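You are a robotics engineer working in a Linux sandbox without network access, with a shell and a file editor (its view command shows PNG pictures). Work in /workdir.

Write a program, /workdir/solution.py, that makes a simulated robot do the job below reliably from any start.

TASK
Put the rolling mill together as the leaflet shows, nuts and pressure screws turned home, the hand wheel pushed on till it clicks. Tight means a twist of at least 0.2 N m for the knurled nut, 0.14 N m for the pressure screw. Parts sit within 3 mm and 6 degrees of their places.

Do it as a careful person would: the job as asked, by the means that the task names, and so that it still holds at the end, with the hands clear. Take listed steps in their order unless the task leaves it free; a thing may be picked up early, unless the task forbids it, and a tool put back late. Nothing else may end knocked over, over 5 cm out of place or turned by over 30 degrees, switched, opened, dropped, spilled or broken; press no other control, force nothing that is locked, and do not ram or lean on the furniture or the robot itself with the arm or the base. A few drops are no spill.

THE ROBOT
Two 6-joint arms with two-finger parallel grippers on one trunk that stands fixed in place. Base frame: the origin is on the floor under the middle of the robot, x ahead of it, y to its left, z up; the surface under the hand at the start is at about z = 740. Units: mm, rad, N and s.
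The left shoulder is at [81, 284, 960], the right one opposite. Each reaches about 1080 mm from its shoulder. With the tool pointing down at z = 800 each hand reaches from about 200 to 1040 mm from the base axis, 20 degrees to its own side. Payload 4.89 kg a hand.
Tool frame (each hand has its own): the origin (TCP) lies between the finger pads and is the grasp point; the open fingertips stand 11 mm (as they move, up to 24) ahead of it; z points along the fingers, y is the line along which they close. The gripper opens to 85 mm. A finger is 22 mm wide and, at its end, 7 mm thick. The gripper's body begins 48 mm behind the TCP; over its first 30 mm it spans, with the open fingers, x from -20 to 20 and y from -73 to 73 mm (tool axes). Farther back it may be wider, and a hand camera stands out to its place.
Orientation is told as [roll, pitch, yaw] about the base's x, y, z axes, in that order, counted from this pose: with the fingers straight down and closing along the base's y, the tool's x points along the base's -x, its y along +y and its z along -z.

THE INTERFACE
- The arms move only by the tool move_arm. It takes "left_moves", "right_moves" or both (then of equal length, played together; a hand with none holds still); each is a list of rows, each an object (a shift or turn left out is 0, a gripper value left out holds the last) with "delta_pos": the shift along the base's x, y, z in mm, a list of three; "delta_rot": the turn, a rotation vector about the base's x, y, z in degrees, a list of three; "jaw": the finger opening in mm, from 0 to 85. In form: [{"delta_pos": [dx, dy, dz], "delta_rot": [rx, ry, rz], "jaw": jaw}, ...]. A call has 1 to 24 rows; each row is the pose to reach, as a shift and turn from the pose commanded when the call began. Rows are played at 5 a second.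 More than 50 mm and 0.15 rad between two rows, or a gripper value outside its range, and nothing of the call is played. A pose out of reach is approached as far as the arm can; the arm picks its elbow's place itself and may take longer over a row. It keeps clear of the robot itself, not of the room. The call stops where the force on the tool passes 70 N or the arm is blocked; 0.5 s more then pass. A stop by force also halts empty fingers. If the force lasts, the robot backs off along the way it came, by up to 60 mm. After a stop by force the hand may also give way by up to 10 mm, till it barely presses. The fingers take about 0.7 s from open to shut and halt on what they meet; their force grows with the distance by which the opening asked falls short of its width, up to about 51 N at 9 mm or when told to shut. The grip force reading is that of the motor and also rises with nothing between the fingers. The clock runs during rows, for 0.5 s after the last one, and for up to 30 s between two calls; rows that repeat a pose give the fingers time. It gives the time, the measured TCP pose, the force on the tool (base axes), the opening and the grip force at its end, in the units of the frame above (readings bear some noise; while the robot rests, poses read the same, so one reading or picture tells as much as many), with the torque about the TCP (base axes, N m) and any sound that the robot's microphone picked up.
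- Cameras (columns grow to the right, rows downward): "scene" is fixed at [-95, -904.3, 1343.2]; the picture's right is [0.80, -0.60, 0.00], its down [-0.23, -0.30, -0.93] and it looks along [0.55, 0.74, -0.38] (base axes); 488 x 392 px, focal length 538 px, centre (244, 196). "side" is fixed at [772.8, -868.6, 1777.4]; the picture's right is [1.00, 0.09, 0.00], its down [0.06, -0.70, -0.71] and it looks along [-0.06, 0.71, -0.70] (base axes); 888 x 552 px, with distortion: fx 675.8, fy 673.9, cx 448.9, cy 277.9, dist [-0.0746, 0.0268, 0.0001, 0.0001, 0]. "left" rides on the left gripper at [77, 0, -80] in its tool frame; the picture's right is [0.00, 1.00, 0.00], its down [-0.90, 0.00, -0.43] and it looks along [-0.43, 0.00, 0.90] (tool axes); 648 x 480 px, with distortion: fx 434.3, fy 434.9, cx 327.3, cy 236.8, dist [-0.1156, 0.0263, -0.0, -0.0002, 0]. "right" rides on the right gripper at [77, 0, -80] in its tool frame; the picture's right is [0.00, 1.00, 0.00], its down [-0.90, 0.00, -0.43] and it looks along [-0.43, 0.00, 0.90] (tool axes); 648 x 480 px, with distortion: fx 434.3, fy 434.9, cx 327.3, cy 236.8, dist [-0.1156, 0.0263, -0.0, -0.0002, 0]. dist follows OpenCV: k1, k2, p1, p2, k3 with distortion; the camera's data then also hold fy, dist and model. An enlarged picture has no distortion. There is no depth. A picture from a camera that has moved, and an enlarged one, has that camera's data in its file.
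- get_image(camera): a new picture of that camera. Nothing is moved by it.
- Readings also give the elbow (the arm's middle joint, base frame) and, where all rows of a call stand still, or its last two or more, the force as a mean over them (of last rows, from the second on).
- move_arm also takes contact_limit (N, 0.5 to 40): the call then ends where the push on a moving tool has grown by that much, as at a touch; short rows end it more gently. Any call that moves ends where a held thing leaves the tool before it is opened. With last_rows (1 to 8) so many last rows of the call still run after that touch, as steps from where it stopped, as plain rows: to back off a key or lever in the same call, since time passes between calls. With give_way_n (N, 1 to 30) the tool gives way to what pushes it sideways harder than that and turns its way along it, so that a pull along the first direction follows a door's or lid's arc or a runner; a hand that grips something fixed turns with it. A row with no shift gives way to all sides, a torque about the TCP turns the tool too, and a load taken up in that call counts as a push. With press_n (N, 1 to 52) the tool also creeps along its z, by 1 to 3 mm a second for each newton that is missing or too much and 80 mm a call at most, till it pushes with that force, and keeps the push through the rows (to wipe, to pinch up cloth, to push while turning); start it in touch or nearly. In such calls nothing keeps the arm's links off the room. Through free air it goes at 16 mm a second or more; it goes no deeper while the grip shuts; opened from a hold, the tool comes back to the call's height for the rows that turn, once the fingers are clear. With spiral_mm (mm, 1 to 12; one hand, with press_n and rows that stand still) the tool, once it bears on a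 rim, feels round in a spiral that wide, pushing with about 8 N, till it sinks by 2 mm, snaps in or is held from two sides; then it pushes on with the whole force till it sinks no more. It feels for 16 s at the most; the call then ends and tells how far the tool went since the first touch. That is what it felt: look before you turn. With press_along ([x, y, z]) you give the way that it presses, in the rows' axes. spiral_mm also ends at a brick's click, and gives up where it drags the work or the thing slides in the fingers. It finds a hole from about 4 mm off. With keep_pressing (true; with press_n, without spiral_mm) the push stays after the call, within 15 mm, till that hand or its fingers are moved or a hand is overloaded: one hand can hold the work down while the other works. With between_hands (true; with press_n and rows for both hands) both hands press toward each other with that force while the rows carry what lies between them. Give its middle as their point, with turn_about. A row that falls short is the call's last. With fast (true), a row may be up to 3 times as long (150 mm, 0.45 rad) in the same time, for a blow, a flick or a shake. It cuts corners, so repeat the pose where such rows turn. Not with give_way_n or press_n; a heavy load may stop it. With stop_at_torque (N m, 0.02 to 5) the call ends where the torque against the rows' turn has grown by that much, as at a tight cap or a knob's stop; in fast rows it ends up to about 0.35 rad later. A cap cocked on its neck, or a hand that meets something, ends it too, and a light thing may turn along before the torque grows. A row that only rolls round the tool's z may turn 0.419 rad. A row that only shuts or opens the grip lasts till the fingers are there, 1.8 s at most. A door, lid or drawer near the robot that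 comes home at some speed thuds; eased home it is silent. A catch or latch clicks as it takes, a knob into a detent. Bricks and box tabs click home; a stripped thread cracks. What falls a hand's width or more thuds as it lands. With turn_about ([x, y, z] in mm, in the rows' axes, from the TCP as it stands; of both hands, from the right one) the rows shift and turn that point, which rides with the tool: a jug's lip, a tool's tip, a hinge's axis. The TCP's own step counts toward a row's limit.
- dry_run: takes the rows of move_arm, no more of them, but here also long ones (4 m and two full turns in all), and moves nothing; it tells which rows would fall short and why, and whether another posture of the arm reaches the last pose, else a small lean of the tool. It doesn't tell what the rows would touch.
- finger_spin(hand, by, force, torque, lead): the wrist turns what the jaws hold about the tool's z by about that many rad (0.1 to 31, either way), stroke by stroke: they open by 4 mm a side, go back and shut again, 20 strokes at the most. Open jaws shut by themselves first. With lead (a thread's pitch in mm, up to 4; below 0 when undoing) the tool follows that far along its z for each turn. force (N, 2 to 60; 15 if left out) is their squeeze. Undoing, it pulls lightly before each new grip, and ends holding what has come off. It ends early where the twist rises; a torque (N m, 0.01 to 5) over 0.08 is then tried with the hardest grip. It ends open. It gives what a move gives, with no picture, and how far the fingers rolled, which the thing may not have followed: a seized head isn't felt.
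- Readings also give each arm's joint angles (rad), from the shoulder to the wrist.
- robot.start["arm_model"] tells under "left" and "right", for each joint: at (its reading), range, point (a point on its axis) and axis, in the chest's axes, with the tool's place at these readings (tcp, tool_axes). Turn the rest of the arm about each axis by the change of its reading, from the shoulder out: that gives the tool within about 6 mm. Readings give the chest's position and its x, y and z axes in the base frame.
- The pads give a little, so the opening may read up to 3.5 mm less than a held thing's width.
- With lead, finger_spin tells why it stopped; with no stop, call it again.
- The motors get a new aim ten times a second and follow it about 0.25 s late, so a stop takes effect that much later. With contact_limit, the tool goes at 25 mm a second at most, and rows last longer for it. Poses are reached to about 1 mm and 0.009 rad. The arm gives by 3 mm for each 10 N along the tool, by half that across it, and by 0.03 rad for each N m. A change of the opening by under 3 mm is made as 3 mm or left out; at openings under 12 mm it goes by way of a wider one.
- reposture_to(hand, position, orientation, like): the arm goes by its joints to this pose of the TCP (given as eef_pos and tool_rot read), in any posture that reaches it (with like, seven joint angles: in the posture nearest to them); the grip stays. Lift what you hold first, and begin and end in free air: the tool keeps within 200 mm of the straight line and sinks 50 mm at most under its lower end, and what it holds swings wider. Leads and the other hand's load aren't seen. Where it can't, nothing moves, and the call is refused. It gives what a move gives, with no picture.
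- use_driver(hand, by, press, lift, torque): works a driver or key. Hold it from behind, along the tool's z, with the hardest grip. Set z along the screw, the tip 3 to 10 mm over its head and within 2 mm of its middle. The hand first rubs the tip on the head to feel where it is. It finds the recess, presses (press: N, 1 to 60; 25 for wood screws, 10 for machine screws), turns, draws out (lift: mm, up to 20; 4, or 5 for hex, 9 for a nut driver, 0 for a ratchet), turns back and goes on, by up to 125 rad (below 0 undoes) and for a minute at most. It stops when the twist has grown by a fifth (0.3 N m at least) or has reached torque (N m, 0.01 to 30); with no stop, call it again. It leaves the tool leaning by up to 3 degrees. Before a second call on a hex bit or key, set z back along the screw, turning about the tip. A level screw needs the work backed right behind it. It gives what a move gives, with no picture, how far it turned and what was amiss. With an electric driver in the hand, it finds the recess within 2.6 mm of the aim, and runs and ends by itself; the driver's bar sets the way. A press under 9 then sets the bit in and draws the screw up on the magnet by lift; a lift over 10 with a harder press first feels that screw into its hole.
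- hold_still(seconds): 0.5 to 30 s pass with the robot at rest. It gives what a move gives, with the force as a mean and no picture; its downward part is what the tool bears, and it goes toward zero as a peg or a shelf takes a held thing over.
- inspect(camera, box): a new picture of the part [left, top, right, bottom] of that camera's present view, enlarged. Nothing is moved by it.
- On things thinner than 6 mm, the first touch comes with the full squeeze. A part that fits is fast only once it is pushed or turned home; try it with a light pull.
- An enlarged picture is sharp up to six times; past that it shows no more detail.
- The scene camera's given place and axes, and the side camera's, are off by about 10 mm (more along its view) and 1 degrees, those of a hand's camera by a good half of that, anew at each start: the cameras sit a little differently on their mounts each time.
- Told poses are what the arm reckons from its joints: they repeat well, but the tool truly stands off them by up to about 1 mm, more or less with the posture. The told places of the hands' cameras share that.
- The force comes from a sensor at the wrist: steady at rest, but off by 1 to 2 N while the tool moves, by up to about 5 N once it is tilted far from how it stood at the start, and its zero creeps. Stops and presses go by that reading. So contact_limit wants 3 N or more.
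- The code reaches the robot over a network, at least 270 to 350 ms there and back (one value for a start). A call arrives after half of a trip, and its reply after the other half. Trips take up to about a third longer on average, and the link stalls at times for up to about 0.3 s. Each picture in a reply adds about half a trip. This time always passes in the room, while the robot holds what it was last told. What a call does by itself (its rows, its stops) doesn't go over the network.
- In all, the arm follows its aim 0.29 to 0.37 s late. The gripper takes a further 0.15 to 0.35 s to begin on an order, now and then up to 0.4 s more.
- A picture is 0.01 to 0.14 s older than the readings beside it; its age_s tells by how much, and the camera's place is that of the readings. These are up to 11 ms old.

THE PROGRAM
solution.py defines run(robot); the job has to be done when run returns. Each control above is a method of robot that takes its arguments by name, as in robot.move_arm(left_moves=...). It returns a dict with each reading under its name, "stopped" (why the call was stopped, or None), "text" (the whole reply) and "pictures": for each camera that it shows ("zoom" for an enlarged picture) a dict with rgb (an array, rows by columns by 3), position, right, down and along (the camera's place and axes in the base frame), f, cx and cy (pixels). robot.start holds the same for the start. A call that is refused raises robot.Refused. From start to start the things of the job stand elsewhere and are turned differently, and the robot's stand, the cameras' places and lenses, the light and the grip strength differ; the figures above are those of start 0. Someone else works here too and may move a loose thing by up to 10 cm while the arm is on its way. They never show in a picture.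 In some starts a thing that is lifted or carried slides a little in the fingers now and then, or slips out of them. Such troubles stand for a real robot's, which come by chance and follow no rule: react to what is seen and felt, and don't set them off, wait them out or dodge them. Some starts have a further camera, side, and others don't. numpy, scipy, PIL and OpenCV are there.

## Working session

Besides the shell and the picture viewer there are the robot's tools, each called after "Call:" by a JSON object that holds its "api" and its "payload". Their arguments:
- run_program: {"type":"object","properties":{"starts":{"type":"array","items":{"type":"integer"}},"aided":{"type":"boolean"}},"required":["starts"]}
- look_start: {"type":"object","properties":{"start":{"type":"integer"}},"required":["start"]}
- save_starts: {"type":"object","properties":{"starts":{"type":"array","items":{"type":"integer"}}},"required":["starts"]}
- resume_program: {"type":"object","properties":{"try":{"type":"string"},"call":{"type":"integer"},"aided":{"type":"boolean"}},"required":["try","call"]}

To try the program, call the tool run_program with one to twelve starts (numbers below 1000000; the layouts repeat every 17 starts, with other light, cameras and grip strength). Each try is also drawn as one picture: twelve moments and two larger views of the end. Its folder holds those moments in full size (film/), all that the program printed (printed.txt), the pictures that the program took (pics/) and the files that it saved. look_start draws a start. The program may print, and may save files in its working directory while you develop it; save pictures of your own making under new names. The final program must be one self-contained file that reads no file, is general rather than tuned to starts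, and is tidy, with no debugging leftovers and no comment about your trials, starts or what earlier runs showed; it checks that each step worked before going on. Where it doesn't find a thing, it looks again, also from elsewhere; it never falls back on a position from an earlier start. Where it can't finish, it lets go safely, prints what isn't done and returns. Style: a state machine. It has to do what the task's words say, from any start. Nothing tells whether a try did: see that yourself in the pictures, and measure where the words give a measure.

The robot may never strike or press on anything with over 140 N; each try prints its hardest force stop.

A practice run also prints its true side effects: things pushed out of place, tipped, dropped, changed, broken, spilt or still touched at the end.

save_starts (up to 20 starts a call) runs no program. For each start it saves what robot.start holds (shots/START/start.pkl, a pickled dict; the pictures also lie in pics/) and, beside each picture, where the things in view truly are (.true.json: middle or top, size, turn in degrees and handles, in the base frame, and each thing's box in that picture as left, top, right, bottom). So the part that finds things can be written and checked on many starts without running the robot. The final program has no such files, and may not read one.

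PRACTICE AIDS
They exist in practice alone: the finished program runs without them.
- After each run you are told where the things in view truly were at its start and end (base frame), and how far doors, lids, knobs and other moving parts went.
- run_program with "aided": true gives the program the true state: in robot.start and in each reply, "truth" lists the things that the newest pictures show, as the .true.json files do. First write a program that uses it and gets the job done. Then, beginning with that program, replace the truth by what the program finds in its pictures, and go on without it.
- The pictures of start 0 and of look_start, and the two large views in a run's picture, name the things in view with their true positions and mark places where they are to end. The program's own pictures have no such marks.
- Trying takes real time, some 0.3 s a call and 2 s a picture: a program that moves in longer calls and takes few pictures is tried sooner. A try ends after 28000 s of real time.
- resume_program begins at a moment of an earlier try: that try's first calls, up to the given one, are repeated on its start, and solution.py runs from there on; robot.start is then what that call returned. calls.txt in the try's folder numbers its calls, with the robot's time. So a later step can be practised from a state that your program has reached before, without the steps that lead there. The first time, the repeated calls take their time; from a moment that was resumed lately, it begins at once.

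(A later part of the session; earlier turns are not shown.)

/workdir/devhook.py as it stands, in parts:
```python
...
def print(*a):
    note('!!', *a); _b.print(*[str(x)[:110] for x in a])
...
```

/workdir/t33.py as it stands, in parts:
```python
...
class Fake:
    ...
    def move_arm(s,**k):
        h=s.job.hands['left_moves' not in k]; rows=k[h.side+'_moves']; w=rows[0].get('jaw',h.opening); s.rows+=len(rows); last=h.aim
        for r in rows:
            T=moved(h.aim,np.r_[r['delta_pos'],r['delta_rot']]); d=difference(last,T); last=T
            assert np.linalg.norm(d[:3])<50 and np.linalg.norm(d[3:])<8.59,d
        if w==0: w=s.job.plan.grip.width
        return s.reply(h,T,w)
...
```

```bash
cd /workdir; grep -v "^  \[p\|^lacking\|^leaflet\|== recover\|== withdraw\|== carry\|== align\|== search\|== second\|== choose\|== approach\|== grasp" runs/057_start420/log.txt | awk '/^== (insert|tug)/{show=1; next} /^  #/{if(!show)next} /^(!!|==)/{show=0} /^error/{next} {print}' | sed 's/STOP.*/STOP/; s/ step.*//' | cut -c1-120 | head -75
```

```text
plan left pressure screw [705.69 326.23 767.11] tilt 0.02 skew 0 w 34 goal None
seen 0.54 [-0.44 -0.02 -0.   -0.01 -0.    0.09]
held 0.68 [-0.16 -0.5   0.17  0.01 -0.02  1.34] [-0.1   0.04 -0.13 -0.06 -0.26 -0.03]
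!! Setback: dropped
plan left pressure screw [597.14 326.95 752.25] tilt 10.96 skew 0 w 34 goal None
seen 0.43 [ 0.86  1.18 -0.02 -0.    0.   -0.1 ]
held 0.35 [-1.25 -0.57 -0.07 -0.   -0.   -1.13] [0. 0. 0. 0. 0. 0.]
hold 0.69 [ 0.97 -1.57  1.39  0.33  0.03 -2.42]
hold 0.65 [-0.06 -0.12  0.11 -0.01  0.1  -0.16]
hold 0.64 [ 0.2  -0.03 -0.15 -0.04  0.42 -0.18]
hold 0.62 [-0.05 -0.02  0.18 -0.03  0.36 -0.08]
  #350 t=1422 move l4 contact=7.0 -> [583.7 101.1 939. ] F[ 3.2 -2.8 -1.1] w35.1 g44.8 STOP
short 7.07
  #351 t=1424 move l5 contact=10.0 -> [583.7 101.3 947.7] F[ 2.5 -2.2 -2.4] w35.1 g45.0 
!! Setback: the pressure screw has not caught its thread
hold 0.62 [-0.28 -0.07  0.55 -0.03 -0.51 -0.07]
hold 0.65 [-0.45  0.23  0.61 -0.05 -1.05  0.28]
hold 0.64 [-0.51  0.07  0.48 -0.02 -0.52  0.15]
hold 0.64 [-0.12 -0.02  0.09  0.02 -0.23 -0.06]
  #362 t=1437 move l4 contact=7.0 -> [583.4 102.4 943.8] F[ 2.3 -2.3 -0.6] w35.1 g44.8 STOP
short 11.71
  #363 t=1444 move l8 press_n=12 press_a=[ 0.  0. -1.] spiral_=4 -> [584.  101.1 938.9] F[ 2.3 -1.3 -0.3] w35.1 g45.3 ST
     TEXT the left tool went since the first touch: [0.9, -1.2, -4.6] | stopped in row 8 (left hand): it sank and bears 
  #364 t=1446 move l1  -> [584.3 101.  943.5] F[ 2.6 -2.7 -2.5] w35.1 g44.9 
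  #365 t=1447 move l3 contact=7.0 -> [583.7 101.1 939.2] F[ 2.7 -2.5 -0.5] w35.1 g44.9 STOP
short 7.32
  #366 t=1449 move l5 contact=10.0 -> [584.5 101.1 947.9] F[ 2.3 -2.6 -2.2] w35.1 g45.1 
!! Setback: the pressure screw has not caught its thread
hold 0.69 [ 0.5   0.23 -0.13 -0.04  0.73  0.33]
hold 0.59 [ 0.11  0.3   0.21 -0.02  0.26  0.44]
hold 0.58 [-0.69  0.38  0.76 -0.18 -1.07  0.55]
hold 0.66 [-0.66  0.19  0.4  -0.08 -1.19  0.16]
  #377 t=1463 move l4 contact=7.0 -> [584.1 101.5 944.2] F[ 3.  -2.5 -1.1] w35.1 g44.8 STOP
short 12.01
  #378 t=1471 move l8 press_n=12 press_a=[ 0.  0. -1.] spiral_=4 -> [585.2 101.3 939.5] F[ 1.9 -2.2  0.1] w34.8 g44.9 ST
     TEXT the left tool went since the first touch: [1.3, -0.3, -4.8] | stopped in row 8 (left hand): it sank and bears 
  #379 t=1472 move l1  -> [585.  101.4 943.9] F[ 2.  -2.2 -2.6] w34.8 g45.0 
  #380 t=1474 move l3 contact=7.0 -> [585.3 101.2 939.4] F[ 2.5 -2.4 -1.3] w34.8 g44.8 STOP
short 7.27
  #381 t=1476 move l5 contact=10.0 -> [585.5 101.3 948.6] F[ 2.3 -2.3 -2.4] w34.8 g45.1 
!! Setback: the pressure screw has not caught its thread
== put_back
== put_down
hold 0.5 [ 0.63  0.01 -1.96  0.03  0.57  0.03]
plan left pressure screw [597.83 328.14 752.3 ] tilt 10.94 skew 0 w 34 goal None
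seen 0.44 [-0.69  0.26 -0.04  0.   -0.   -2.87]
held 0.36 [ 0.58 -0.71 -0.03 -0.01  0.01  0.97] [ 1.69 -0.11 -1.76 -0.01  3.36 -0.22]
hold 0.62 [-0.9  -1.18  1.09  0.19 -1.06 -1.63]
hold 0.62 [-0.   -0.19  0.05 -0.04 -0.15 -0.22]
hold 0.7 [ 0.09 -0.07  0.74 -0.04 -1.82  0.08]
hold 0.65 [ 0.85  0.03 -1.13 -0.01 -0.04  0.18]
hold 0.65 [-0.03  0.04  0.04  0.06 -0.    0.03]
  #406 t=1525 move l4 contact=7.0 -> [595.  116.8 941.5] F[ 2.5 -0.2 -3.6] w35.1 g45.2 STOP
short 8.36
  #407 t=1527 move l5 contact=10.0 -> [595.1 116.6 950.3] F[ 2.4 -1.1 -4.6] w35.1 g45.0 
!! Setback: the pressure screw has not caught its thread
hold 0.68 [-1.56  0.1   2.33  0.04 -0.49 -0.24]
hold 0.64 [-0.02 -0.22  0.16 -0.03  0.08 -0.15]
hold 0.63 [ 0.09  0.15 -0.42 -0.1  -0.94  0.57]
  #416 t=1548 move l4 contact=7.0 -> [594.1 118.7 945. ] F[ 2.9 -1.5 -1.3] w35.1 g44.6 STOP
short 11.69
  #417 t=1556 move l8 press_n=12 press_a=[ 0.  0. -1.] spiral_=4 -> [593.9 116.4 939. ] F[ 2.4 -0.2 -1.9] w33.6 g45.0 ST
     TEXT the left tool went since the first touch: [0.1, -2.5, -6.1] | stopped in row 8 (left hand): it sank and bears 
  #418 t=1558 move l1  -> [594.  116.1 942.8] F[ 2.5 -0.8 -4.7] w33.6 g44.8 
  #419 t=1560 move l3 contact=7.0 -> [594.  116.3 938.9] F[ 2.6 -1.  -2.8] w33.6 g44.4 STOP
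short 5.2
  #420 t=1561 move l5 contact=10.0 -> [593.7 116.3 947.6] F[ 2.5 -0.8 -4.8] w33.6 g44.5 
!! Setback: the pressure screw has not caught its thread
== put_back
== put_down
hold 0.37 [-1.69  0.63  0.58 -0.25 -0.18  1.58]
plan left pressure screw [596.45 328.37 752.17] tilt 10.9 skew 0 w 34 goal None
seen 0.37 [-5.75  1.12 -0.02  0.   -0.    1.56]
held 0.36 [-0.13 -0.57  0.01 -0.    0.01 -0.72] [ 0.12  0.19 -0.05 -0.03  1.23  0.32]
hold 0.54 [ 0.65 -1.66 -0.21  0.34  0.28 -2.51]
```

```bash
cd /workdir && grep -A2 "== insert step 14" runs/054_start420/log.txt | cut -c1-120; sed -n '349,351p' runs/057_start420/calls.txt; cat > solution.py <<'EOF'
import numpy as np
def show(tag, r):
    print(tag, r['left_eef_pos'][2], 'Fz', r['left_ft_force'][2], 'T', r['left_wrist_torque'][2], 'w', r['left_grip_width'], 'STOP' if r.get('stopped') else '', end=' | ')
    return r
def go(robot, d, n, rot=0, **k):
    return robot.move_arm(left_moves=[{'delta_pos': (np.array(d, float) * (i + 1) / n).tolist(), 'delta_rot': [0, 0, rot * (i + 1) / n]} for i in range(n)], **k)
def run(robot):
    show('start', robot.start)
    for turn in (0, -10, -30):
        if turn: show('turn %d' % turn, go(robot, (0, 0, 0), 5, turn))
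        for k in range(4):
            if show('up', go(robot, (0, 0, 2), 1, contact_limit=10))['stopped']: break
        show('touch', go(robot, (0, 0, -12), 4, contact_limit=7)); print()
EOF
```

```text
== insert step 14 pressure screw cpu 83
  #334 t=1379 move l4 contact=7.0 -> [600.4 101.3 944.5] F[0.6 0.1 1. ] w34.8 g44.6 STOP stopped in row 4 (left hand): t
short 7.54
349 1419.6 s get_image
350 1421.8 s move_arm
351 1423.7 s move_arm
```

Call:
{"api": "resume_program", "payload": {"try": "054_start420", "call": 334}}

```text
start 420: the program ran to its end; ended at 1404 s after 17 calls; force stops 0; side effects: mill screw0 is still touched; picture: runs/058_start420/film.png
truly, at the start (base frame, mm): saddle bearing middle [425.0, 221.0, 750.0], turned -122.0 degrees; saddle bearing middle [437.0, 316.0, 750.0], turned -65.0 degrees; double bearing middle [750.0, 194.0, 760.0], turned -55.0 degrees; double bearing middle [797.0, 368.0, 760.0], turned -99.0 degrees; arch bearing middle [519.0, 191.0, 756.0], turned -83.0 degrees; arch bearing middle [542.0, 276.0, 756.0], turned -120.0 degrees; long roller middle [607.0, -240.0, 768.0], turned 0.0 degrees; short roller middle [693.0, -224.0, 768.0], turned -180.0 degrees; bridge plate middle [601.0, 500.0, 746.0], turned 170.0 degrees; bridge plate middle [501.0, 411.0, 746.0], turned -112.0 degrees; feed table middle [447.0, -42.0, 756.0], turned 110.0 degrees; feed table middle [436.0, -438.0, 756.0], turned -153.0 degrees; gear guard middle [653.0, 261.0, 799.0], turned -172.0 degrees; knurled nut middle [720.0, 88.0, 747.0], turned 27.0 degrees; knurled nut middle [406.0, 115.0, 747.0], turned -24.0 degrees; knurled nut middle [498.0, -151.0, 747.0], turned 116.0 degrees
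truly, at the end (base frame, mm): saddle bearing middle [600.0, -2.0, 792.0], turned -90.0 degrees; saddle bearing middle [600.0, 102.0, 792.0], turned -90.0 degrees; double bearing middle [600.0, -2.0, 822.0], turned -90.0 degrees; double bearing middle [600.0, 101.0, 822.0], turned -90.0 degrees; arch bearing middle [600.0, 101.0, 859.0], turned -90.0 degrees; arch bearing middle [600.0, -2.0, 859.0], turned -90.0 degrees; long roller middle [600.0, 45.0, 802.0], turned 0.0 degrees; short roller middle [600.0, 60.0, 843.0], turned -180.0 degrees; bridge plate middle [599.0, -2.0, 883.0], turned 90.0 degrees; bridge plate middle [600.0, 101.0, 883.0], turned -90.0 degrees; feed table middle [447.0, -42.0, 756.0], turned 110.0 degrees; feed table middle [436.0, -438.0, 756.0], turned -153.0 degrees; gear guard middle [653.0, 261.0, 799.0], turned -172.0 degrees; knurled nut middle [565.0, -2.0, 896.0], turned 8.0 degrees; knurled nut middle [635.0, 102.0, 896.0], turned -3.0 degrees; knurled nut middle [565.0, 102.0, 896.0], turned 152.0 degrees
start 944.7 Fz 1.0 T -0.01 w 34.8 STOP | up 946.3 Fz -0.9 T -0.02 w 34.8  | up 948.7 Fz -1.4 T -0.03 w 34.8  | up 950.8 Fz -1.5 T -0.02 w 34.8  | up 952.7 Fz -1.4 T -0.03 w 34.8  | touch 944.8 Fz 0.5 T -0.01 w 34.8 STOP | 
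turn -10 944.7 Fz -0.1 T 0.01 w 34.8  | up 944.7 Fz -5.5 T 0.0 w 34.8  | up 944.7 Fz -11.5 T 0.01 w 34.8  | up 944.8 Fz -17.9 T 0.0 w 34.8  | up 944.8 Fz -24.2 T 0.0 w 34.8  | touch 944.7 Fz -7.1 T 0.0 w 34.8 STOP | 
turn -30 944.6 Fz -7.1 T 0.01 w 34.8  | up 944.6 Fz -11.3 T 0.01 w 34.8  | up 944.6 Fz -16.0 T 0.01 w 34.8  | up 944.6 Fz -19.5 T 0.0 w 34.8  | up 944.6 Fz -24.2 T 0.01 w 34.8  | touch 944.6 Fz -7.1 T -0.01 w 34.8 STOP |
```

Call:
{"api": "resume_program", "payload": {"try": "057_start420", "call": 350}}

```text
start 420: the program ran to its end; ended at 1446 s after 17 calls; force stops 0; side effects: mill screw0 is still touched; picture: runs/059_start420/film.png
truly, at the start (base frame, mm): saddle bearing middle [425.0, 221.0, 750.0], turned -122.0 degrees; saddle bearing middle [437.0, 316.0, 750.0], turned -65.0 degrees; double bearing middle [750.0, 194.0, 760.0], turned -55.0 degrees; double bearing middle [797.0, 368.0, 760.0], turned -99.0 degrees; arch bearing middle [519.0, 191.0, 756.0], turned -83.0 degrees; arch bearing middle [542.0, 276.0, 756.0], turned -120.0 degrees; long roller middle [607.0, -240.0, 768.0], turned 0.0 degrees; short roller middle [693.0, -224.0, 768.0], turned -180.0 degrees; bridge plate middle [601.0, 500.0, 746.0], turned 170.0 degrees; bridge plate middle [501.0, 411.0, 746.0], turned -112.0 degrees; feed table middle [447.0, -42.0, 756.0], turned 110.0 degrees; feed table middle [436.0, -438.0, 756.0], turned -153.0 degrees; gear guard middle [653.0, 261.0, 799.0], turned -172.0 degrees; knurled nut middle [720.0, 88.0, 747.0], turned 27.0 degrees; knurled nut middle [406.0, 115.0, 747.0], turned -24.0 degrees; knurled nut middle [498.0, -151.0, 747.0], turned 116.0 degrees
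truly, at the end (base frame, mm): saddle bearing middle [600.0, -2.0, 792.0], turned -90.0 degrees; saddle bearing middle [600.0, 102.0, 792.0], turned -90.0 degrees; double bearing middle [600.0, -2.0, 822.0], turned -90.0 degrees; double bearing middle [600.0, 101.0, 822.0], turned -90.0 degrees; arch bearing middle [600.0, 101.0, 859.0], turned -90.0 degrees; arch bearing middle [600.0, -2.0, 859.0], turned -90.0 degrees; long roller middle [600.0, 45.0, 802.0], turned 0.0 degrees; short roller middle [600.0, 60.0, 843.0], turned -180.0 degrees; bridge plate middle [599.0, -2.0, 883.0], turned 90.0 degrees; bridge plate middle [600.0, 101.0, 883.0], turned -90.0 degrees; feed table middle [447.0, -42.0, 756.0], turned 110.0 degrees; feed table middle [436.0, -438.0, 756.0], turned -153.0 degrees; gear guard middle [653.0, 261.0, 799.0], turned -172.0 degrees; knurled nut middle [565.0, -2.0, 896.0], turned 8.0 degrees; knurled nut middle [635.0, 102.0, 896.0], turned -3.0 degrees; knurled nut middle [565.0, 102.0, 896.0], turned 152.0 degrees
start 938.9 Fz -1.1 T 0.33 w 35.1 STOP | up 941.2 Fz -2.1 T 0.33 w 35.1  | up 942.6 Fz -2.1 T 0.32 w 35.1  | up 945.1 Fz -2.4 T 0.37 w 35.1  | up 947.0 Fz -2.8 T 0.32 w 35.1  | touch 938.8 Fz -0.9 T 0.34 w 35.1 STOP | 
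turn -10 938.8 Fz -2.1 T 0.43 w 35.1  | up 938.8 Fz -6.6 T 0.43 w 35.1  | up 938.9 Fz -10.7 T 0.4 w 35.1  | up 939.0 Fz -14.8 T 0.41 w 35.1  | up 939.1 Fz -19.3 T 0.42 w 35.1  | touch 938.9 Fz -2.3 T 0.33 w 35.1 STOP | 
turn -30 938.8 Fz -5.0 T 0.49 w 35.1  | up 938.8 Fz -7.3 T 0.46 w 35.1  | up 938.9 Fz -12.0 T 0.47 w 35.1  | up 939.0 Fz -16.7 T 0.48 w 35.1  | up 939.1 Fz -21.6 T 0.51 w 35.1  | touch 939.1 Fz -5.3 T 0.09 w 35.1 STOP |
```

```bash
cd /workdir && ls && wc -l src/*.py && diff -r src src_v9 | head -300
```

```text
build.py
dev.py
devhook.py
drops.py
e1.py
e10.py
e2.py
e3.py
e4.py
e5.py
e6.py
e7.py
e8.py
e9.py
ed.py
exlib.py
falls.py
final_v8.py
final_v9.py
kin0.py
leaf.py
leaflets.pkl
lint.py
m_cal.py
m_f2.py
m_frame.py
m_joint.py
m_parts.py
m_w.py
mkres.py
mont.py
mounts0.pkl
mounts1.pkl
mounts2.pkl
o1.txt
o2.txt
old
pics
rp.py
runs
sheet.py
shots
show.py
show2.py
solution.py
src
src_v1
src_v2
src_v3
src_v4
src_v5
src_v6
src_v7
src_v8
src_v9
start0
stats.py
t1.py
t10.py
t11.py
t12.py
t13.py
t14.py
t15.py
t16.py
t17.py
t18.py
t19.py
t2.py
t20.py
t21.py
t22.py
t23.py
t24.py
t25.py
t26.py
t27.py
t28.py
t3.py
t30.py
t31.py
t32.py
t33.py
t34.py
t4.py
t5.py
t6.py
t7.py
t8.py
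t9.py
tr.py
tri.py
view
x_drop.py
x_dry.py
x_flip.py
x_lie.py
x_room.py
x_room2.py
x_screw.py
x_slip.py
x_wheel.py
   224 src/a_geometry.py
   346 src/b_parts.py
   186 src/c_vision.py
   173 src/d_arm.py
   242 src/e_bench.py
   342 src/f_search.py
   279 src/g_plan.py
   199 src/h_crew.py
   516 src/z_job.py
  2507 total
diff -r src/b_parts.py src_v9/b_parts.py
39d38
< TOLD_MOUNT = pose(77, 0, -80, roll=-25.5, yaw=90)
216,218c215
<     for grip in pinches(43.1 * Z, Y, 34, -Z, AROUND, (5, 2), 12, False):
<         shank_hidden = angle_between(unit((grip.tool @ TOLD_MOUNT)[:3, 3] - 43.1 * Z), Z) < 22
<         grips.append(replace(grip, cost=grip.cost + 6 * shank_hidden))
---
>     grips += pinches(43.1 * Z, Y, 34, -Z, AROUND, (5, 2), 12, False)
231c228
<     return Kind("feed table", shape, (GREY, GLARE, DARK), [-Z, Z, (0, 1, -0.49), (1, 0, -0.53)], grips=grips)
---
>     return Kind("feed table", shape, (GREY, GLARE), [-Z, Z, (0, 1, -0.49), (1, 0, -0.53)], grips=grips)
diff -r src/d_arm.py src_v9/d_arm.py
4a5
> TOLD_MOUNT = pose(77, 0, -80, roll=-25.5, yaw=90)
diff -r src/h_crew.py src_v9/h_crew.py
57,58c57
<             swing = np.linalg.norm(difference(seen, other)[3:])
<             if other_support > support + 0.06 + min(0.02 * swing, 0.12):
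---
>             if other_support > support + 0.06:
133,140d131
< 
<     def scrutinise(self, kinds, spot, hand):
<         """Parts of these kinds that lie in any pose near a spot, as views from several sides show them."""
<         pictures = list(itertools.islice(self.examine(kinds[-1], pose(*spot) @ kinds[-1].rests[0], hand), 3))
<         for kind in kinds if len(pictures) > 1 else ():
<             if thing := find_leaning([self.sighting(picture) for picture in pictures], kind, spot):
<                 note("leaning", kind.name, spot, thing.score, thing.centre, thing.place[2, :3])
<                 yield thing
diff -r src/z_job.py src_v9/z_job.py
79,83d78
<     def lost(self):
<         """The kinds of part of which one is lacking, the largest first: that may hide the others."""
<         kinds = [kind for kind in self.lacking() if kind in PARTS and kind in [self.step.kind, *self.loose_kinds()]]
<         return sorted(kinds, key=lambda kind: -kind.shape.radius)
< 
161,162c156
<         self.plan, self.at_mill, self.fitting, self.tight = None, False, None, False
<         self.doubted, self.rounds = [], 0
---
>         self.plan, self.at_mill, self.fitting, self.tight, self.doubted = None, False, None, False, []
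174c168
<             return self.search if self.rounds < 5 else self.give_up
---
>             return self.search if self.visits[self.rummage] < 5 else self.give_up
296,306c290
<         if self.step.thread and centred:
<             return self.screw_home
<         return self.tug if self.step.kind is SCREW else self.release
< 
<     def tug(self):
<         """A screw that is held aslant is let go to be gripped anew. It would topple unless its thread has caught."""
<         resting = self.hand.aim
<         if not self.hand.glide(raised(resting, 9), 2, contact_limit=2 * TOUCH):
<             raise Trouble(f"the {self.name} has not caught its thread")
<         self.hand.glide(resting, 2)
<         return self.release
---
>         return self.screw_home if self.step.thread and centred else self.release
445,456c429
<         return self.second_look
< 
<     def second_look(self):
<         """A part that was hard to make out where things went wrong may rest on something, and not on the table."""
<         for thing in [thing for thing in self.bench.things if thing.loose and thing.score < CLEAR]:
<             spot = np.r_[thing.centre[:2], self.bench.level]
<             if self.rounds == 1 and any(np.linalg.norm(spot - lead) < 30 for lead in self.leads):
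<                 with self.bench.supposing([other for other in self.bench.things if other is not thing]):
<                     seen = next(self.crew.scrutinise([thing.kind], spot, self.hand), thing)
<                 if seen.score > thing.score and seen.centre[2] > thing.centre[2] + 4:
<                     thing.place, thing.score = seen.place, seen.score
<         return self.rummage if self.lost() else self.choose
---
>         return self.rummage if self.step.kind in self.lacking() else self.choose
459,460c432,434
<         """Look for parts that do not lie flat on the table: in the seat, under the hand and at the odd spots."""
<         seat, seen = apply(self.bench.frame.place, self.step.seat[:3, 3] * (1, 1, 0)), []
---
>         """Look for a part that does not lie flat on the table: in its seat, under the hand and at the odd spots."""
>         kind, seen = self.step.kind, []
>         seat = apply(self.bench.frame.place, self.step.seat[:3, 3] * (1, 1, 0))
462c436
<         if near and self.step.kind in self.lost() and self.crew.find_in_seat(self.step, self.hand) is not None:
---
>         if near and self.crew.find_in_seat(self.step, self.hand) is not None:
468c442
<             if self.lost() and len(seen) < 6 and all(np.linalg.norm(spot - other) > 50 for other in seen):
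---
>             if len(seen) < 6 and all(np.linalg.norm(spot - other) > 50 for other in seen):
470c444,447
<                 for thing in self.crew.scrutinise(self.lost(), spot, self.hand):
---
>                 pictures = list(itertools.islice(self.crew.examine(kind, pose(*spot) @ kind.rests[0], self.hand), 3))
>                 thing = len(pictures) > 1 and find_leaning([self.crew.sighting(one) for one in pictures], kind, spot)
>                 note("rummage", spot, thing and (thing.score, thing.centre, thing.place[2, :3]))
>                 if thing:
471a449
>                     break
```

```bash
cd /workdir && cat src/z_job.py
```

```text
# ---------------------------------------------------------------- the job

TABLE_HEIGHT = 740.0
# The push, in newtons, that ends a careful move.
TOUCH = 5.0
# How often a state may come round for one part.
PATIENCE = 15


class Job:
    """The state machine: each state is a method that returns the next state, or None at the end.

    locate_frame > calibrate_cameras > survey, then for each step of the leaflet
    choose > approach > grasp > carry > align > insert > (screw_home) > release > verify, and at last review > finish.
    A part that can't be fitted as it lies goes from grasp to put_down and back to choose.
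    verify calls for push_home or regrip where a part is not home yet.
    A bridge plate that has fallen is gauged with a screw: insert > feel_thread > withdraw > put_back > judge_plate.
    Any Trouble leads to recover, and from there to withdraw or put_back with a part that is still held,
    or to search and rummage for one that is lost. A state that comes round too often leads to give_up.
    """

    def __init__(self, robot):
        self.robot = robot
        self.hands = [Hand(robot, side) for side in ("left", "right")]
        self.hand = self.hands[1]
        self.steps = leaflet()
        self.done = {}
        self.visits = Counter()
        self.bench = self.crew = self.step = self.planner = self.plan = self.hold = self.seating = None
        # The step's part is in the mill or right before it; that part on the map; its thread has come tight.
        self.at_mill, self.fitting, self.tight = False, None, False
        # Where something was last lost, what else looked odd, and how often the bench was searched for it.
        self.leads, self.odd, self.rounds = [], [], 0
        # Where the step's parts did not show from close by.
        self.doubted = []
        # A bridge plate has fallen, so either face may be up; the step that gauges one; the screw met a thread there.
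        self.tumbled, self.gauging, self.threaded = False, None, None

    def run(self, state):
        while state:
            state = self.advance(state)

    def advance(self, state):
        self.visits[state] += 1
        if self.visits[state] > PATIENCE:
            return self.give_up
        try:
            return state()
        except (Trouble, self.robot.Refused) as trouble:
            print(f"Setback: {trouble}")
            return self.recover

    @property
    def name(self):
        return self.step.kind.name

    @property
    def way(self):
        return self.bench.frame.place[:3, :3] @ self.step.way

    @property
    def fastened(self):
        if self.step.clicks:
            return any(hand.clicked for hand in self.hands)
        return self.tight or not self.step.thread

    def at_hand(self):
        """The loose parts that would do for the step."""
        return [thing for thing in self.bench.things if thing.loose and thing.kind is self.step.kind]

    def lacking(self):
        """The kinds of which fewer are known than the job has."""
        known = [thing.kind for thing in self.bench.things]
        wanted = [*HOLDERS, *(step.kind for step in self.steps)]
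        return [kind for kind in [*HOLDERS, *PARTS] if known.count(kind) < wanted.count(kind)]

    def lost(self):
        """The kinds of part of which one is lacking, the largest first: that may hide the others."""
        kinds = [kind for kind in self.lacking() if kind in PARTS and kind in [self.step.kind, *self.loose_kinds()]]
        return sorted(kinds, key=lambda kind: -kind.shape.radius)

    def loose_kinds(self):
        """What may turn up on the table."""
        lacking = self.lacking()
        packed = [kind for holder in HOLDERS if holder in lacking for kind, _ in holder.contents]
        to_do = [step.kind for step in self.steps if step not in self.done]
        return [kind for kind in [*HOLDERS, *PARTS]
                if kind not in packed and (kind in lacking or kind in to_do and kind.stand is None)]

    def forget(self, thing):
        if thing in self.bench.things:
            self.bench.things.remove(thing)

    # -- getting to know the bench

    def spot_frame(self):
        """Roughly where the frame stands, as the hands see it while they turn on the spot."""
        homes = [hand.aim for hand in self.hands]
        for yaw in (60, -60, 0):
            spot = blue_patch([hand.look() for hand in self.hands], TABLE_HEIGHT)
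            if spot is not None:
                return spot
            for hand, home in zip(self.hands, homes):
                hand.glide(moved(home, (0, 0, 0, 0, 0, yaw)))
        raise Trouble("the frame is not in sight")

    def locate_frame(self):
        spot = self.spot_frame()
        self.bench = Bench(pose(*spot), self.hands)
        self.crew = Crew(self.hands, self.bench)
        for bearing_angle in (30, 0, 60):
            picture = self.crew.view(self.hands[1], spot + 60 * Z, 450, 64, bearing_angle, but=[self.bench.frame])
            seen = picture and blue_patch([picture], TABLE_HEIGHT)
            if seen is not None:
                spot = seen
                places = [shifted(turned, spot) for turned in lying_poses(FRAME, pose())]
                frame = find_large(Sighting(picture, TABLE_HEIGHT), FRAME, places, grid(X, Y, 54, 3))
                note("frame", frame.place[:3, 3], heading(frame.place), frame.score)
                self.bench.frame.place = pose(*frame.place[:2, 3], TABLE_HEIGHT, yaw=heading(frame.place))
                if frame.score > 0.3:
                    return self.calibrate_cameras
        raise Trouble("the frame can't be made out")

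    def calibrate_cameras(self):
        frame, swing = self.bench.frame, 9 * self.visits[self.recover]
        middle = frame.centre - 25 * Z
        for hand in self.hands[::-1]:
            views = []
            for jaw, elevation, bearing_angle in ((85, 50, 0), (55, 62, 65), (28, 78, 0), (45, 62, -65)):
                picture = self.crew.view(hand, middle, 330, elevation, bearing_angle + swing, jaw, [frame])
                if picture:
                    views.append((picture, hand.opening))
            if len(views) < 3:
                raise Trouble(f"the {hand.side} camera has too few views of the frame")
            mount, place, support = calibrate(hand, views, frame.place)
            note("calibrated", hand.side, place[:3, 3], heading(place), support)
            if support < 0.45:
                raise Trouble(f"the {hand.side} camera's views of the frame don't agree")
            hand.mount, frame.place = mount, place
        return self.survey

    def look_over(self, spot, elevation=64, bearing_angle=0, upright=True):
        picture = self.crew.glance(np.r_[spot[:2], self.bench.level + 10], 340, elevation, bearing_angle)
        return self.crew.refresh(picture, self.loose_kinds(), upright) if picture else []

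    def survey(self):
        self.crew.place_leaflet()
        odd = [spot for point in apply(self.bench.frame.place, SURVEY) for spot in self.look_over(point)]
        note("lacking", [kind.name for kind in self.lacking()], np.round(odd).tolist())
        for spot, bearing_angle in itertools.product(odd[:6], (35, -35)):
            if self.lacking():
                self.look_over(spot, 70, bearing_angle)
        return self.next_step

    # -- one part after the other

    def next_step(self):
        self.step = self.gauging or next((step for step in self.steps if step not in self.done), None)
        self.plan, self.at_mill, self.fitting, self.tight = None, False, None, False
        self.doubted, self.rounds = [], 0
        self.visits = Counter({state: self.visits[state] for state in (self.review, self.judge_plate)})
        if self.step is None:
            return self.review
        self.planner = Planner(self.bench, self.step)
        return self.choose

    def choose(self):
        if self.threaded is not None:
            return self.judge_plate
        things = [self.fitting] if self.fitting else self.at_hand()
        if not things:
            return self.search if self.rounds < 5 else self.give_up
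        self.planner = Planner(self.bench, self.step, 2.0 * max(0, self.visits[self.recover] - 1))
        self.plan = self.planner.plan(things)
        if self.plan is None:
            raise Trouble(f"no way is found to take the {self.name}")
        self.hand = self.plan.hand
        return self.approach

    def approach(self):
        """Stand off from the part and see where it lies now. What a search has confirmed need not show from here."""
        hand, thing, _, pick, _ = self.plan
        self.crew.travel(hand, pick.tool @ pose(z=-STAND_OFF), pick.opening)
        sighting = self.crew.sighting(hand.look())
        seen = sighting.locate(thing.kind, thing.place, thing)
        if (other := sighting.reconsider(thing, seen, self.loose_kinds())) is not seen:
            thing.kind, thing.place, thing.score = other.kind, other.place, other.score
            return self.choose
        tool = seen.place @ inverse(thing.place) @ pick.tool
        note("seen", seen.score, difference(pick.tool, tool))
        if seen.score < 0.35:
            if any(np.linalg.norm(thing.centre - spot) < 8 for spot in self.doubted):
                return self.grasp
            self.doubted.append(thing.centre)
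            raise Trouble(f"the {thing.kind.name} is not seen where it was")
        thing.place = seen.place
        self.plan = self.plan._replace(pick=pick._replace(tool=tool))
        return self.grasp if np.linalg.norm(difference(pick.tool, tool)) < 7 else self.choose

    def grasp(self):
        hand, thing, grip, pick, goal = self.plan
        if hand.glide(pick.tool, 10, contact_limit=TOUCH):
            raise Trouble(f"the fingers met something over the {thing.kind.name}")
        hand.set_jaw(0)
        if not grip.width - 4.5 < hand.opening < max(grip.width + 4, pick.opening - 10):
            raise Trouble(f"the fingers missed the {thing.kind.name}")
        thing.place = pick.tool @ inverse(grip.tool)
        yaws = np.linspace(0, -pick.skew, abs(pick.skew) // 7 + 1)
        self.forget(thing)
        self.hold = Hold(hand, self.bench, thing.kind.shape, [thing.turned(yaw) for yaw in yaws])
        thing.place = hand.tool @ self.hold.place
        self.at_mill, self.fitting = False, None
        if hand.glide(raised(hand.aim, 40), 15):
            raise Trouble(f"the {thing.kind.name} did not come up")
        return self.carry if goal is None else self.put_down

    def put_down(self):
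        hand, thing, grip, _, goal = self.plan
        self.crew.travel(hand, raised(goal.release @ inverse(self.hold.place), 40), load=self.hold)
        self.hold.follow(hand.look())
        tool = goal.release @ inverse(self.hold.place)
        hand.glide(raised(tool, 25), 10, contact_limit=TOUCH)
        hand.glide(raised(tool, -3), 5, contact_limit=TOUCH)
        if not self.hold.lasts or hand.tool[2, 3] > tool[2, 3] + 6:
            raise Trouble(f"the {thing.kind.name} did not reach the table")
        hand.set_jaw(max(grip.width, self.hold.width) + LET_GO)
        self.hold, thing.place, thing.loose = None, goal.rest, True
        self.bench.things.append(thing)
        hand.glide(hand.aim @ pose(z=-STAND_OFF))
        return self.choose

    def carry(self):
        self.seating = self.planner.seating(self.hand, self.hold.place, self.plan.grip.width, 0.7)
        if self.seating is None:
            raise Trouble(f"the {self.name} can't be fitted as it is held")
        self.crew.travel(self.hand, shifted(self.seating.tool, -(self.step.entry + 10) * self.way), load=self.hold)
        self.at_mill = True
        return self.align

    def line_up(self, back, tolerance):
        """Bring the part on the line to its seat, as the camera sees both. Returns False if that needs a new plan."""
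        for _ in range(3):
            picture = self.hand.look()
            if not self.hold.in_view(picture):
                break
            if self.hold.follow(picture) > 2.5:
                return False
            part = picture.tool @ self.hold.place
            frame = self.crew.frame_in(picture, (self.hold.shape, part))
            seat = pose(*apply(frame, self.step.seat[:3, 3]), yaw=heading(frame)) @ self.seating.turn
            self.seating = self.seating._replace(tool=seat @ inverse(self.hold.place))
            error = difference(part, shifted(seat, -back * self.way))
            note("error", error)
            if self.hand.joints(shifted(self.seating.tool, -(self.step.entry + 7) * self.way)) is None:
                return False
            if np.linalg.norm(np.cross(error[:3], self.way)) < tolerance and np.linalg.norm(error[3:]) < 1:
                break
            self.draw_near(back)
        return True

    def draw_near(self, back):
        if self.hand.glide(shifted(self.seating.tool, -back * self.way), 10, contact_limit=TOUCH):
            raise Trouble(f"the {self.name} was stopped before its seat")

    def align(self):
        if not self.line_up(self.step.entry + 10, 1.5):
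            return self.withdraw
        self.draw_near(self.step.rim + 5)
        return self.insert if self.line_up(self.step.rim + 5, 0.6) else self.withdraw

    def short_of_seat(self):
        return difference(self.hand.tool, self.seating.tool)[:3] @ self.way

    def slide_in(self):
        """Move the part along its way till it meets something. Returns whether it has found its guide."""
        self.hand.glide(shifted(self.seating.tool, (-self.seating.drop or 2) * self.way), 5, contact_limit=TOUCH + 2)
        note("short", self.short_of_seat())
        if not self.hold.lasts:
            raise Trouble(f"the {self.name} left the fingers")
        return self.short_of_seat() < self.step.guided

    def insert(self):
        for hand in self.hands:
            hand.clicked = False
        if not self.slide_in():
            self.hand.press(self.way, [12], spiral_mm=4)
            self.seating = self.seating._replace(tool=shifted(self.hand.aim, self.short_of_seat() * self.way))
            if not self.slide_in():
                raise Trouble(f"the {self.name} does not go in")
        if self.step.gauges:
            return self.feel_thread
        part = self.hold.place
        centred = angle_between(part[:3, 2], -Z) < 3 and np.linalg.norm(part[:2, 3]) < 1.5
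        if self.step.thread and centred:
            return self.screw_home
        return self.tug if self.step.kind is SCREW else self.release

    def tug(self):
        """A screw that is held aslant is let go to be gripped anew. It would topple unless its thread has caught."""
        resting = self.hand.aim
        if not self.hand.glide(raised(resting, 9), 2, contact_limit=2 * TOUCH):
            raise Trouble(f"the {self.name} has not caught its thread")
        self.hand.glide(resting, 2)
        return self.release

    def screw_home(self):
        """Turn till it is tight. A part that stays tight above its seat is cocked, and is turned off again."""
        self.hold = None
        self.tight = any(self.hand.spin(31, self.step.thread) for _ in range(5))
        note("short", self.short_of_seat())
        if self.tight and self.visits[self.regrip] and self.short_of_seat() > 3:
            self.tight = False
            self.hand.spin(-7, self.step.thread)
        return self.release

    def release(self):
        self.hand.set_jaw(self.plan.grip.width + 8)
        self.hold = None
        if self.hand.glide(self.step.leaving(self.hand.aim)):
            raise Trouble(f"the hand was stopped as it left the {self.name}")
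        return self.verify

    def verify(self):
        """See how the part sits, and choose what is still to be done to it."""
        self.forget(self.fitting)
        short = self.crew.find_in_seat(self.step, self.hand)
        if short is None:
            self.at_mill, self.fitting, self.tight = False, None, False
            raise Trouble(f"the {self.name} is not in its seat")
        home = short < HOME and self.fastened
        place = shifted(self.bench.frame.place @ self.step.seat, -(0 if home else short) * self.way)
        self.fitting = Thing(self.step.kind, place, loose=False)
        self.bench.things.append(self.fitting)
        if home:
            self.done[self.step] = self.fitting
            if self.step.kind is PLATE and self.tumbled:
                self.gauging = next(replace(step, gauges=self.step) for step in self.steps
                                    if step.kind is SCREW and step.seat[1, 3] == self.step.seat[1, 3])
            return self.next_step
        if self.step.thread:
            return self.regrip
        return self.push_home if self.visits[self.push_home] < 3 and self.planner.push(self.fitting) else self.choose

    def regrip(self):
        """Take a threaded part that stands on its thread from straight above."""
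        turning = self.planner.turning()
        if turning is None:
            raise Trouble(f"no hand can turn the {self.name}")
        self.hand, grip, self.seating = turning
        self.plan = Plan(self.hand, self.fitting, grip, None, None)
        short = difference(self.fitting.place, self.bench.frame.place @ self.step.seat)[:3] @ self.way
        self.crew.travel(self.hand, raised(self.seating.tool, self.step.entry + 10), grip.width + 8)
        frame = self.crew.frame_in(self.hand.look(), (self.step.kind.shape, self.fitting.place))
        error = apply(frame, self.step.seat[:3, 3]) - apply(self.bench.frame.place, self.step.seat[:3, 3])
        self.seating = self.seating._replace(tool=shifted(self.seating.tool, error))
        self.draw_near(short)
        return self.screw_home

    def push_home(self):
        """Push the part into its seat with the fingertips."""
        self.hand, push = self.planner.push(self.fitting)
        self.crew.travel(self.hand, push.tool @ pose(z=-30), 13)
        if self.hand.glide(push.tool, 10, contact_limit=TOUCH):
            raise Trouble(f"the fingers met something before the {self.name}")
        self.hand.glide(shifted(push.tool, 12 * self.way), 4, contact_limit=TOUCH)
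        self.hand.press(self.way, (20, 35, 44, 52) if self.step.clicks else (15,))
        self.hand.glide(push.tool, 10)
        self.hand.glide(push.tool @ pose(z=-30))
        return self.verify

    # -- when something goes wrong

    def feel_thread(self):
        """The screw sinks through a plate that is upside down. A thread stops it, and holds it till it is undone."""
        self.threaded = self.short_of_seat() > self.step.thread.length / 2
        note("threaded", self.threaded)
        axis = pose(*(self.hand.aim @ self.hold.place)[:3, 3])
        for _ in range(3):
            self.hand.glide(axis @ pose(yaw=6) @ inverse(axis) @ self.hand.aim)
            self.hand.glide(raised(self.hand.aim, 4))
        return self.withdraw

    def judge_plate(self):
        """Go on where the plate is the right way up, or else take it off to turn it over."""
        step, threaded = self.gauging.gauges, self.threaded
        self.gauging = self.threaded = None
        if threaded:
            return self.next_step
        plate = self.done.pop(step)
        plate.place = plate.place @ OVERTURN
        self.next_step()
        self.fitting = plate
        return self.choose

    def recover(self):
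        if self.hold and self.hold.lasts:
            return self.withdraw if self.at_mill else self.put_back
        self.tumbled |= bool(self.hold) and self.plan.thing.kind is PLATE
        self.let_go()
        if self.step is None:
            return self.finish if self.done else self.locate_frame
        if self.at_mill:
            return self.verify
        if self.plan:
            self.forget(self.plan.thing)
        return self.search

    def let_go(self):
        """Open fingers that pinch something, and lift any hand that is close to things."""
        self.hold = None
        for hand in self.hands:
            if hand.opening > 3 and hand.squeeze > 15:
                hand.set_jaw(hand.opening + 10)
            if self.bench and self.bench.room(hand, hand.angles, max(hand.opening, 0)) < 25:
                hand.glide(raised(hand.aim, 60), 10, contact_limit=2 * TOUCH)

    def withdraw(self):
        """Back the part out, to set it in anew or, where that keeps failing, to take it anew."""
        if self.hand.glide(shifted(self.hand.aim, min(0, self.short_of_seat() - self.step.entry - 10) * self.way), 10):
            raise Trouble(f"the {self.name} did not come out")
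        self.at_mill = False
        return self.carry if self.threaded is None and self.visits[self.withdraw] % 3 else self.put_back

    def put_back(self):
        hand, thing, grip, *_ = self.plan
        goal = self.planner.put_aside(hand, thing, grip) if self.visits[self.put_back] % 2 else None
        self.plan = self.plan._replace(goal=goal or Goal(0, thing.place, thing.place))
        return self.put_down

    def search(self):
        """Look for what is lost: where it was, under the hand and all over the bench, each time from another side."""
        if self.plan:
            points = self.hand.tool[:3, 3], self.plan.thing.centre
            self.leads = [np.r_[point[:2], self.bench.level] for point in points]
            self.plan, self.rounds = None, 0
        elevation, bearing_angle = ((64, 0), (54, 60), (54, -60))[self.rounds % 3]
        self.rounds, self.odd = self.rounds + 1, []
        for spot in [*self.leads[::-1], *apply(self.bench.frame.place, SURVEY)]:
            self.odd += self.look_over(spot, elevation, bearing_angle, upright=False)
            note("lacking", [kind.name for kind in self.lacking()], np.round(self.odd).tolist())
            if not self.lacking():
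                break
        return self.second_look

    def second_look(self):
        """A part that was hard to make out where things went wrong may rest on something, and not on the table."""
        for thing in [thing for thing in self.bench.things if thing.loose and thing.score < CLEAR]:
            spot = np.r_[thing.centre[:2], self.bench.level]
            if self.rounds == 1 and any(np.linalg.norm(spot - lead) < 30 for lead in self.leads):
                with self.bench.supposing([other for other in self.bench.things if other is not thing]):
                    seen = next(self.crew.scrutinise([thing.kind], spot, self.hand), thing)
                if seen.score > thing.score and seen.centre[2] > thing.centre[2] + 4:
                    thing.place, thing.score = seen.place, seen.score
        return self.rummage if self.lost() else self.choose

    def rummage(self):
        """Look for parts that do not lie flat on the table: in the seat, under the hand and at the odd spots."""
        seat, seen = apply(self.bench.frame.place, self.step.seat[:3, 3] * (1, 1, 0)), []
        near = any(np.linalg.norm(lead - seat) < 100 for lead in self.leads)
        if near and self.step.kind in self.lost() and self.crew.find_in_seat(self.step, self.hand) is not None:
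            self.at_mill = True
            return self.verify
        self.crew.place_leaflet()
        self.odd.sort(key=lambda spot: min((np.linalg.norm(spot - lead) for lead in self.leads), default=0))
        for spot in [*self.leads, *self.odd]:
            if self.lost() and len(seen) < 6 and all(np.linalg.norm(spot - other) > 50 for other in seen):
                seen.append(spot)
                for thing in self.crew.scrutinise(self.lost(), spot, self.hand):
                    self.bench.things.append(thing)
        return self.choose

    # -- the end

    def review(self):
        """Look once more at the last parts, which nothing holds down."""
        for step in self.steps[-4:-1]:
            self.forget(self.done[step])
            short = self.crew.find_in_seat(step, self.hand)
            if short is None or short > HOME:
                del self.done[step]
                self.next_step()
                self.at_mill = True
                return self.verify
            self.bench.things.append(self.done[step])
        return self.finish

    def give_up(self):
        """Set down what is held, as safely as that can still be done."""
        self.visits.clear()
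        if self.hold and self.hold.lasts:
            with contextlib.suppress(Trouble, self.robot.Refused):
                if self.at_mill:
                    self.withdraw()
                self.put_back()
                self.put_down()
        with contextlib.suppress(self.robot.Refused):
            if self.hold and self.hold.lasts:
                height = self.bench.height(self.hold.shape, self.hand.tool @ self.hold.place)
                self.hand.glide(raised(self.hand.aim, -height - 3), 5, contact_limit=TOUCH)
            self.let_go()
        return self.finish

    def finish(self):
        for hand in self.hands if self.crew else ():
            with contextlib.suppress(Trouble, self.robot.Refused):
                self.crew.park(hand)
        left = [step.kind.name for step in self.steps if step not in self.done]
        print("Not done: " + ", ".join(left) if left else "The rolling mill is put together.")
        return None


def run(robot):
    job = Job(robot)
    job.run(job.locate_frame)
```

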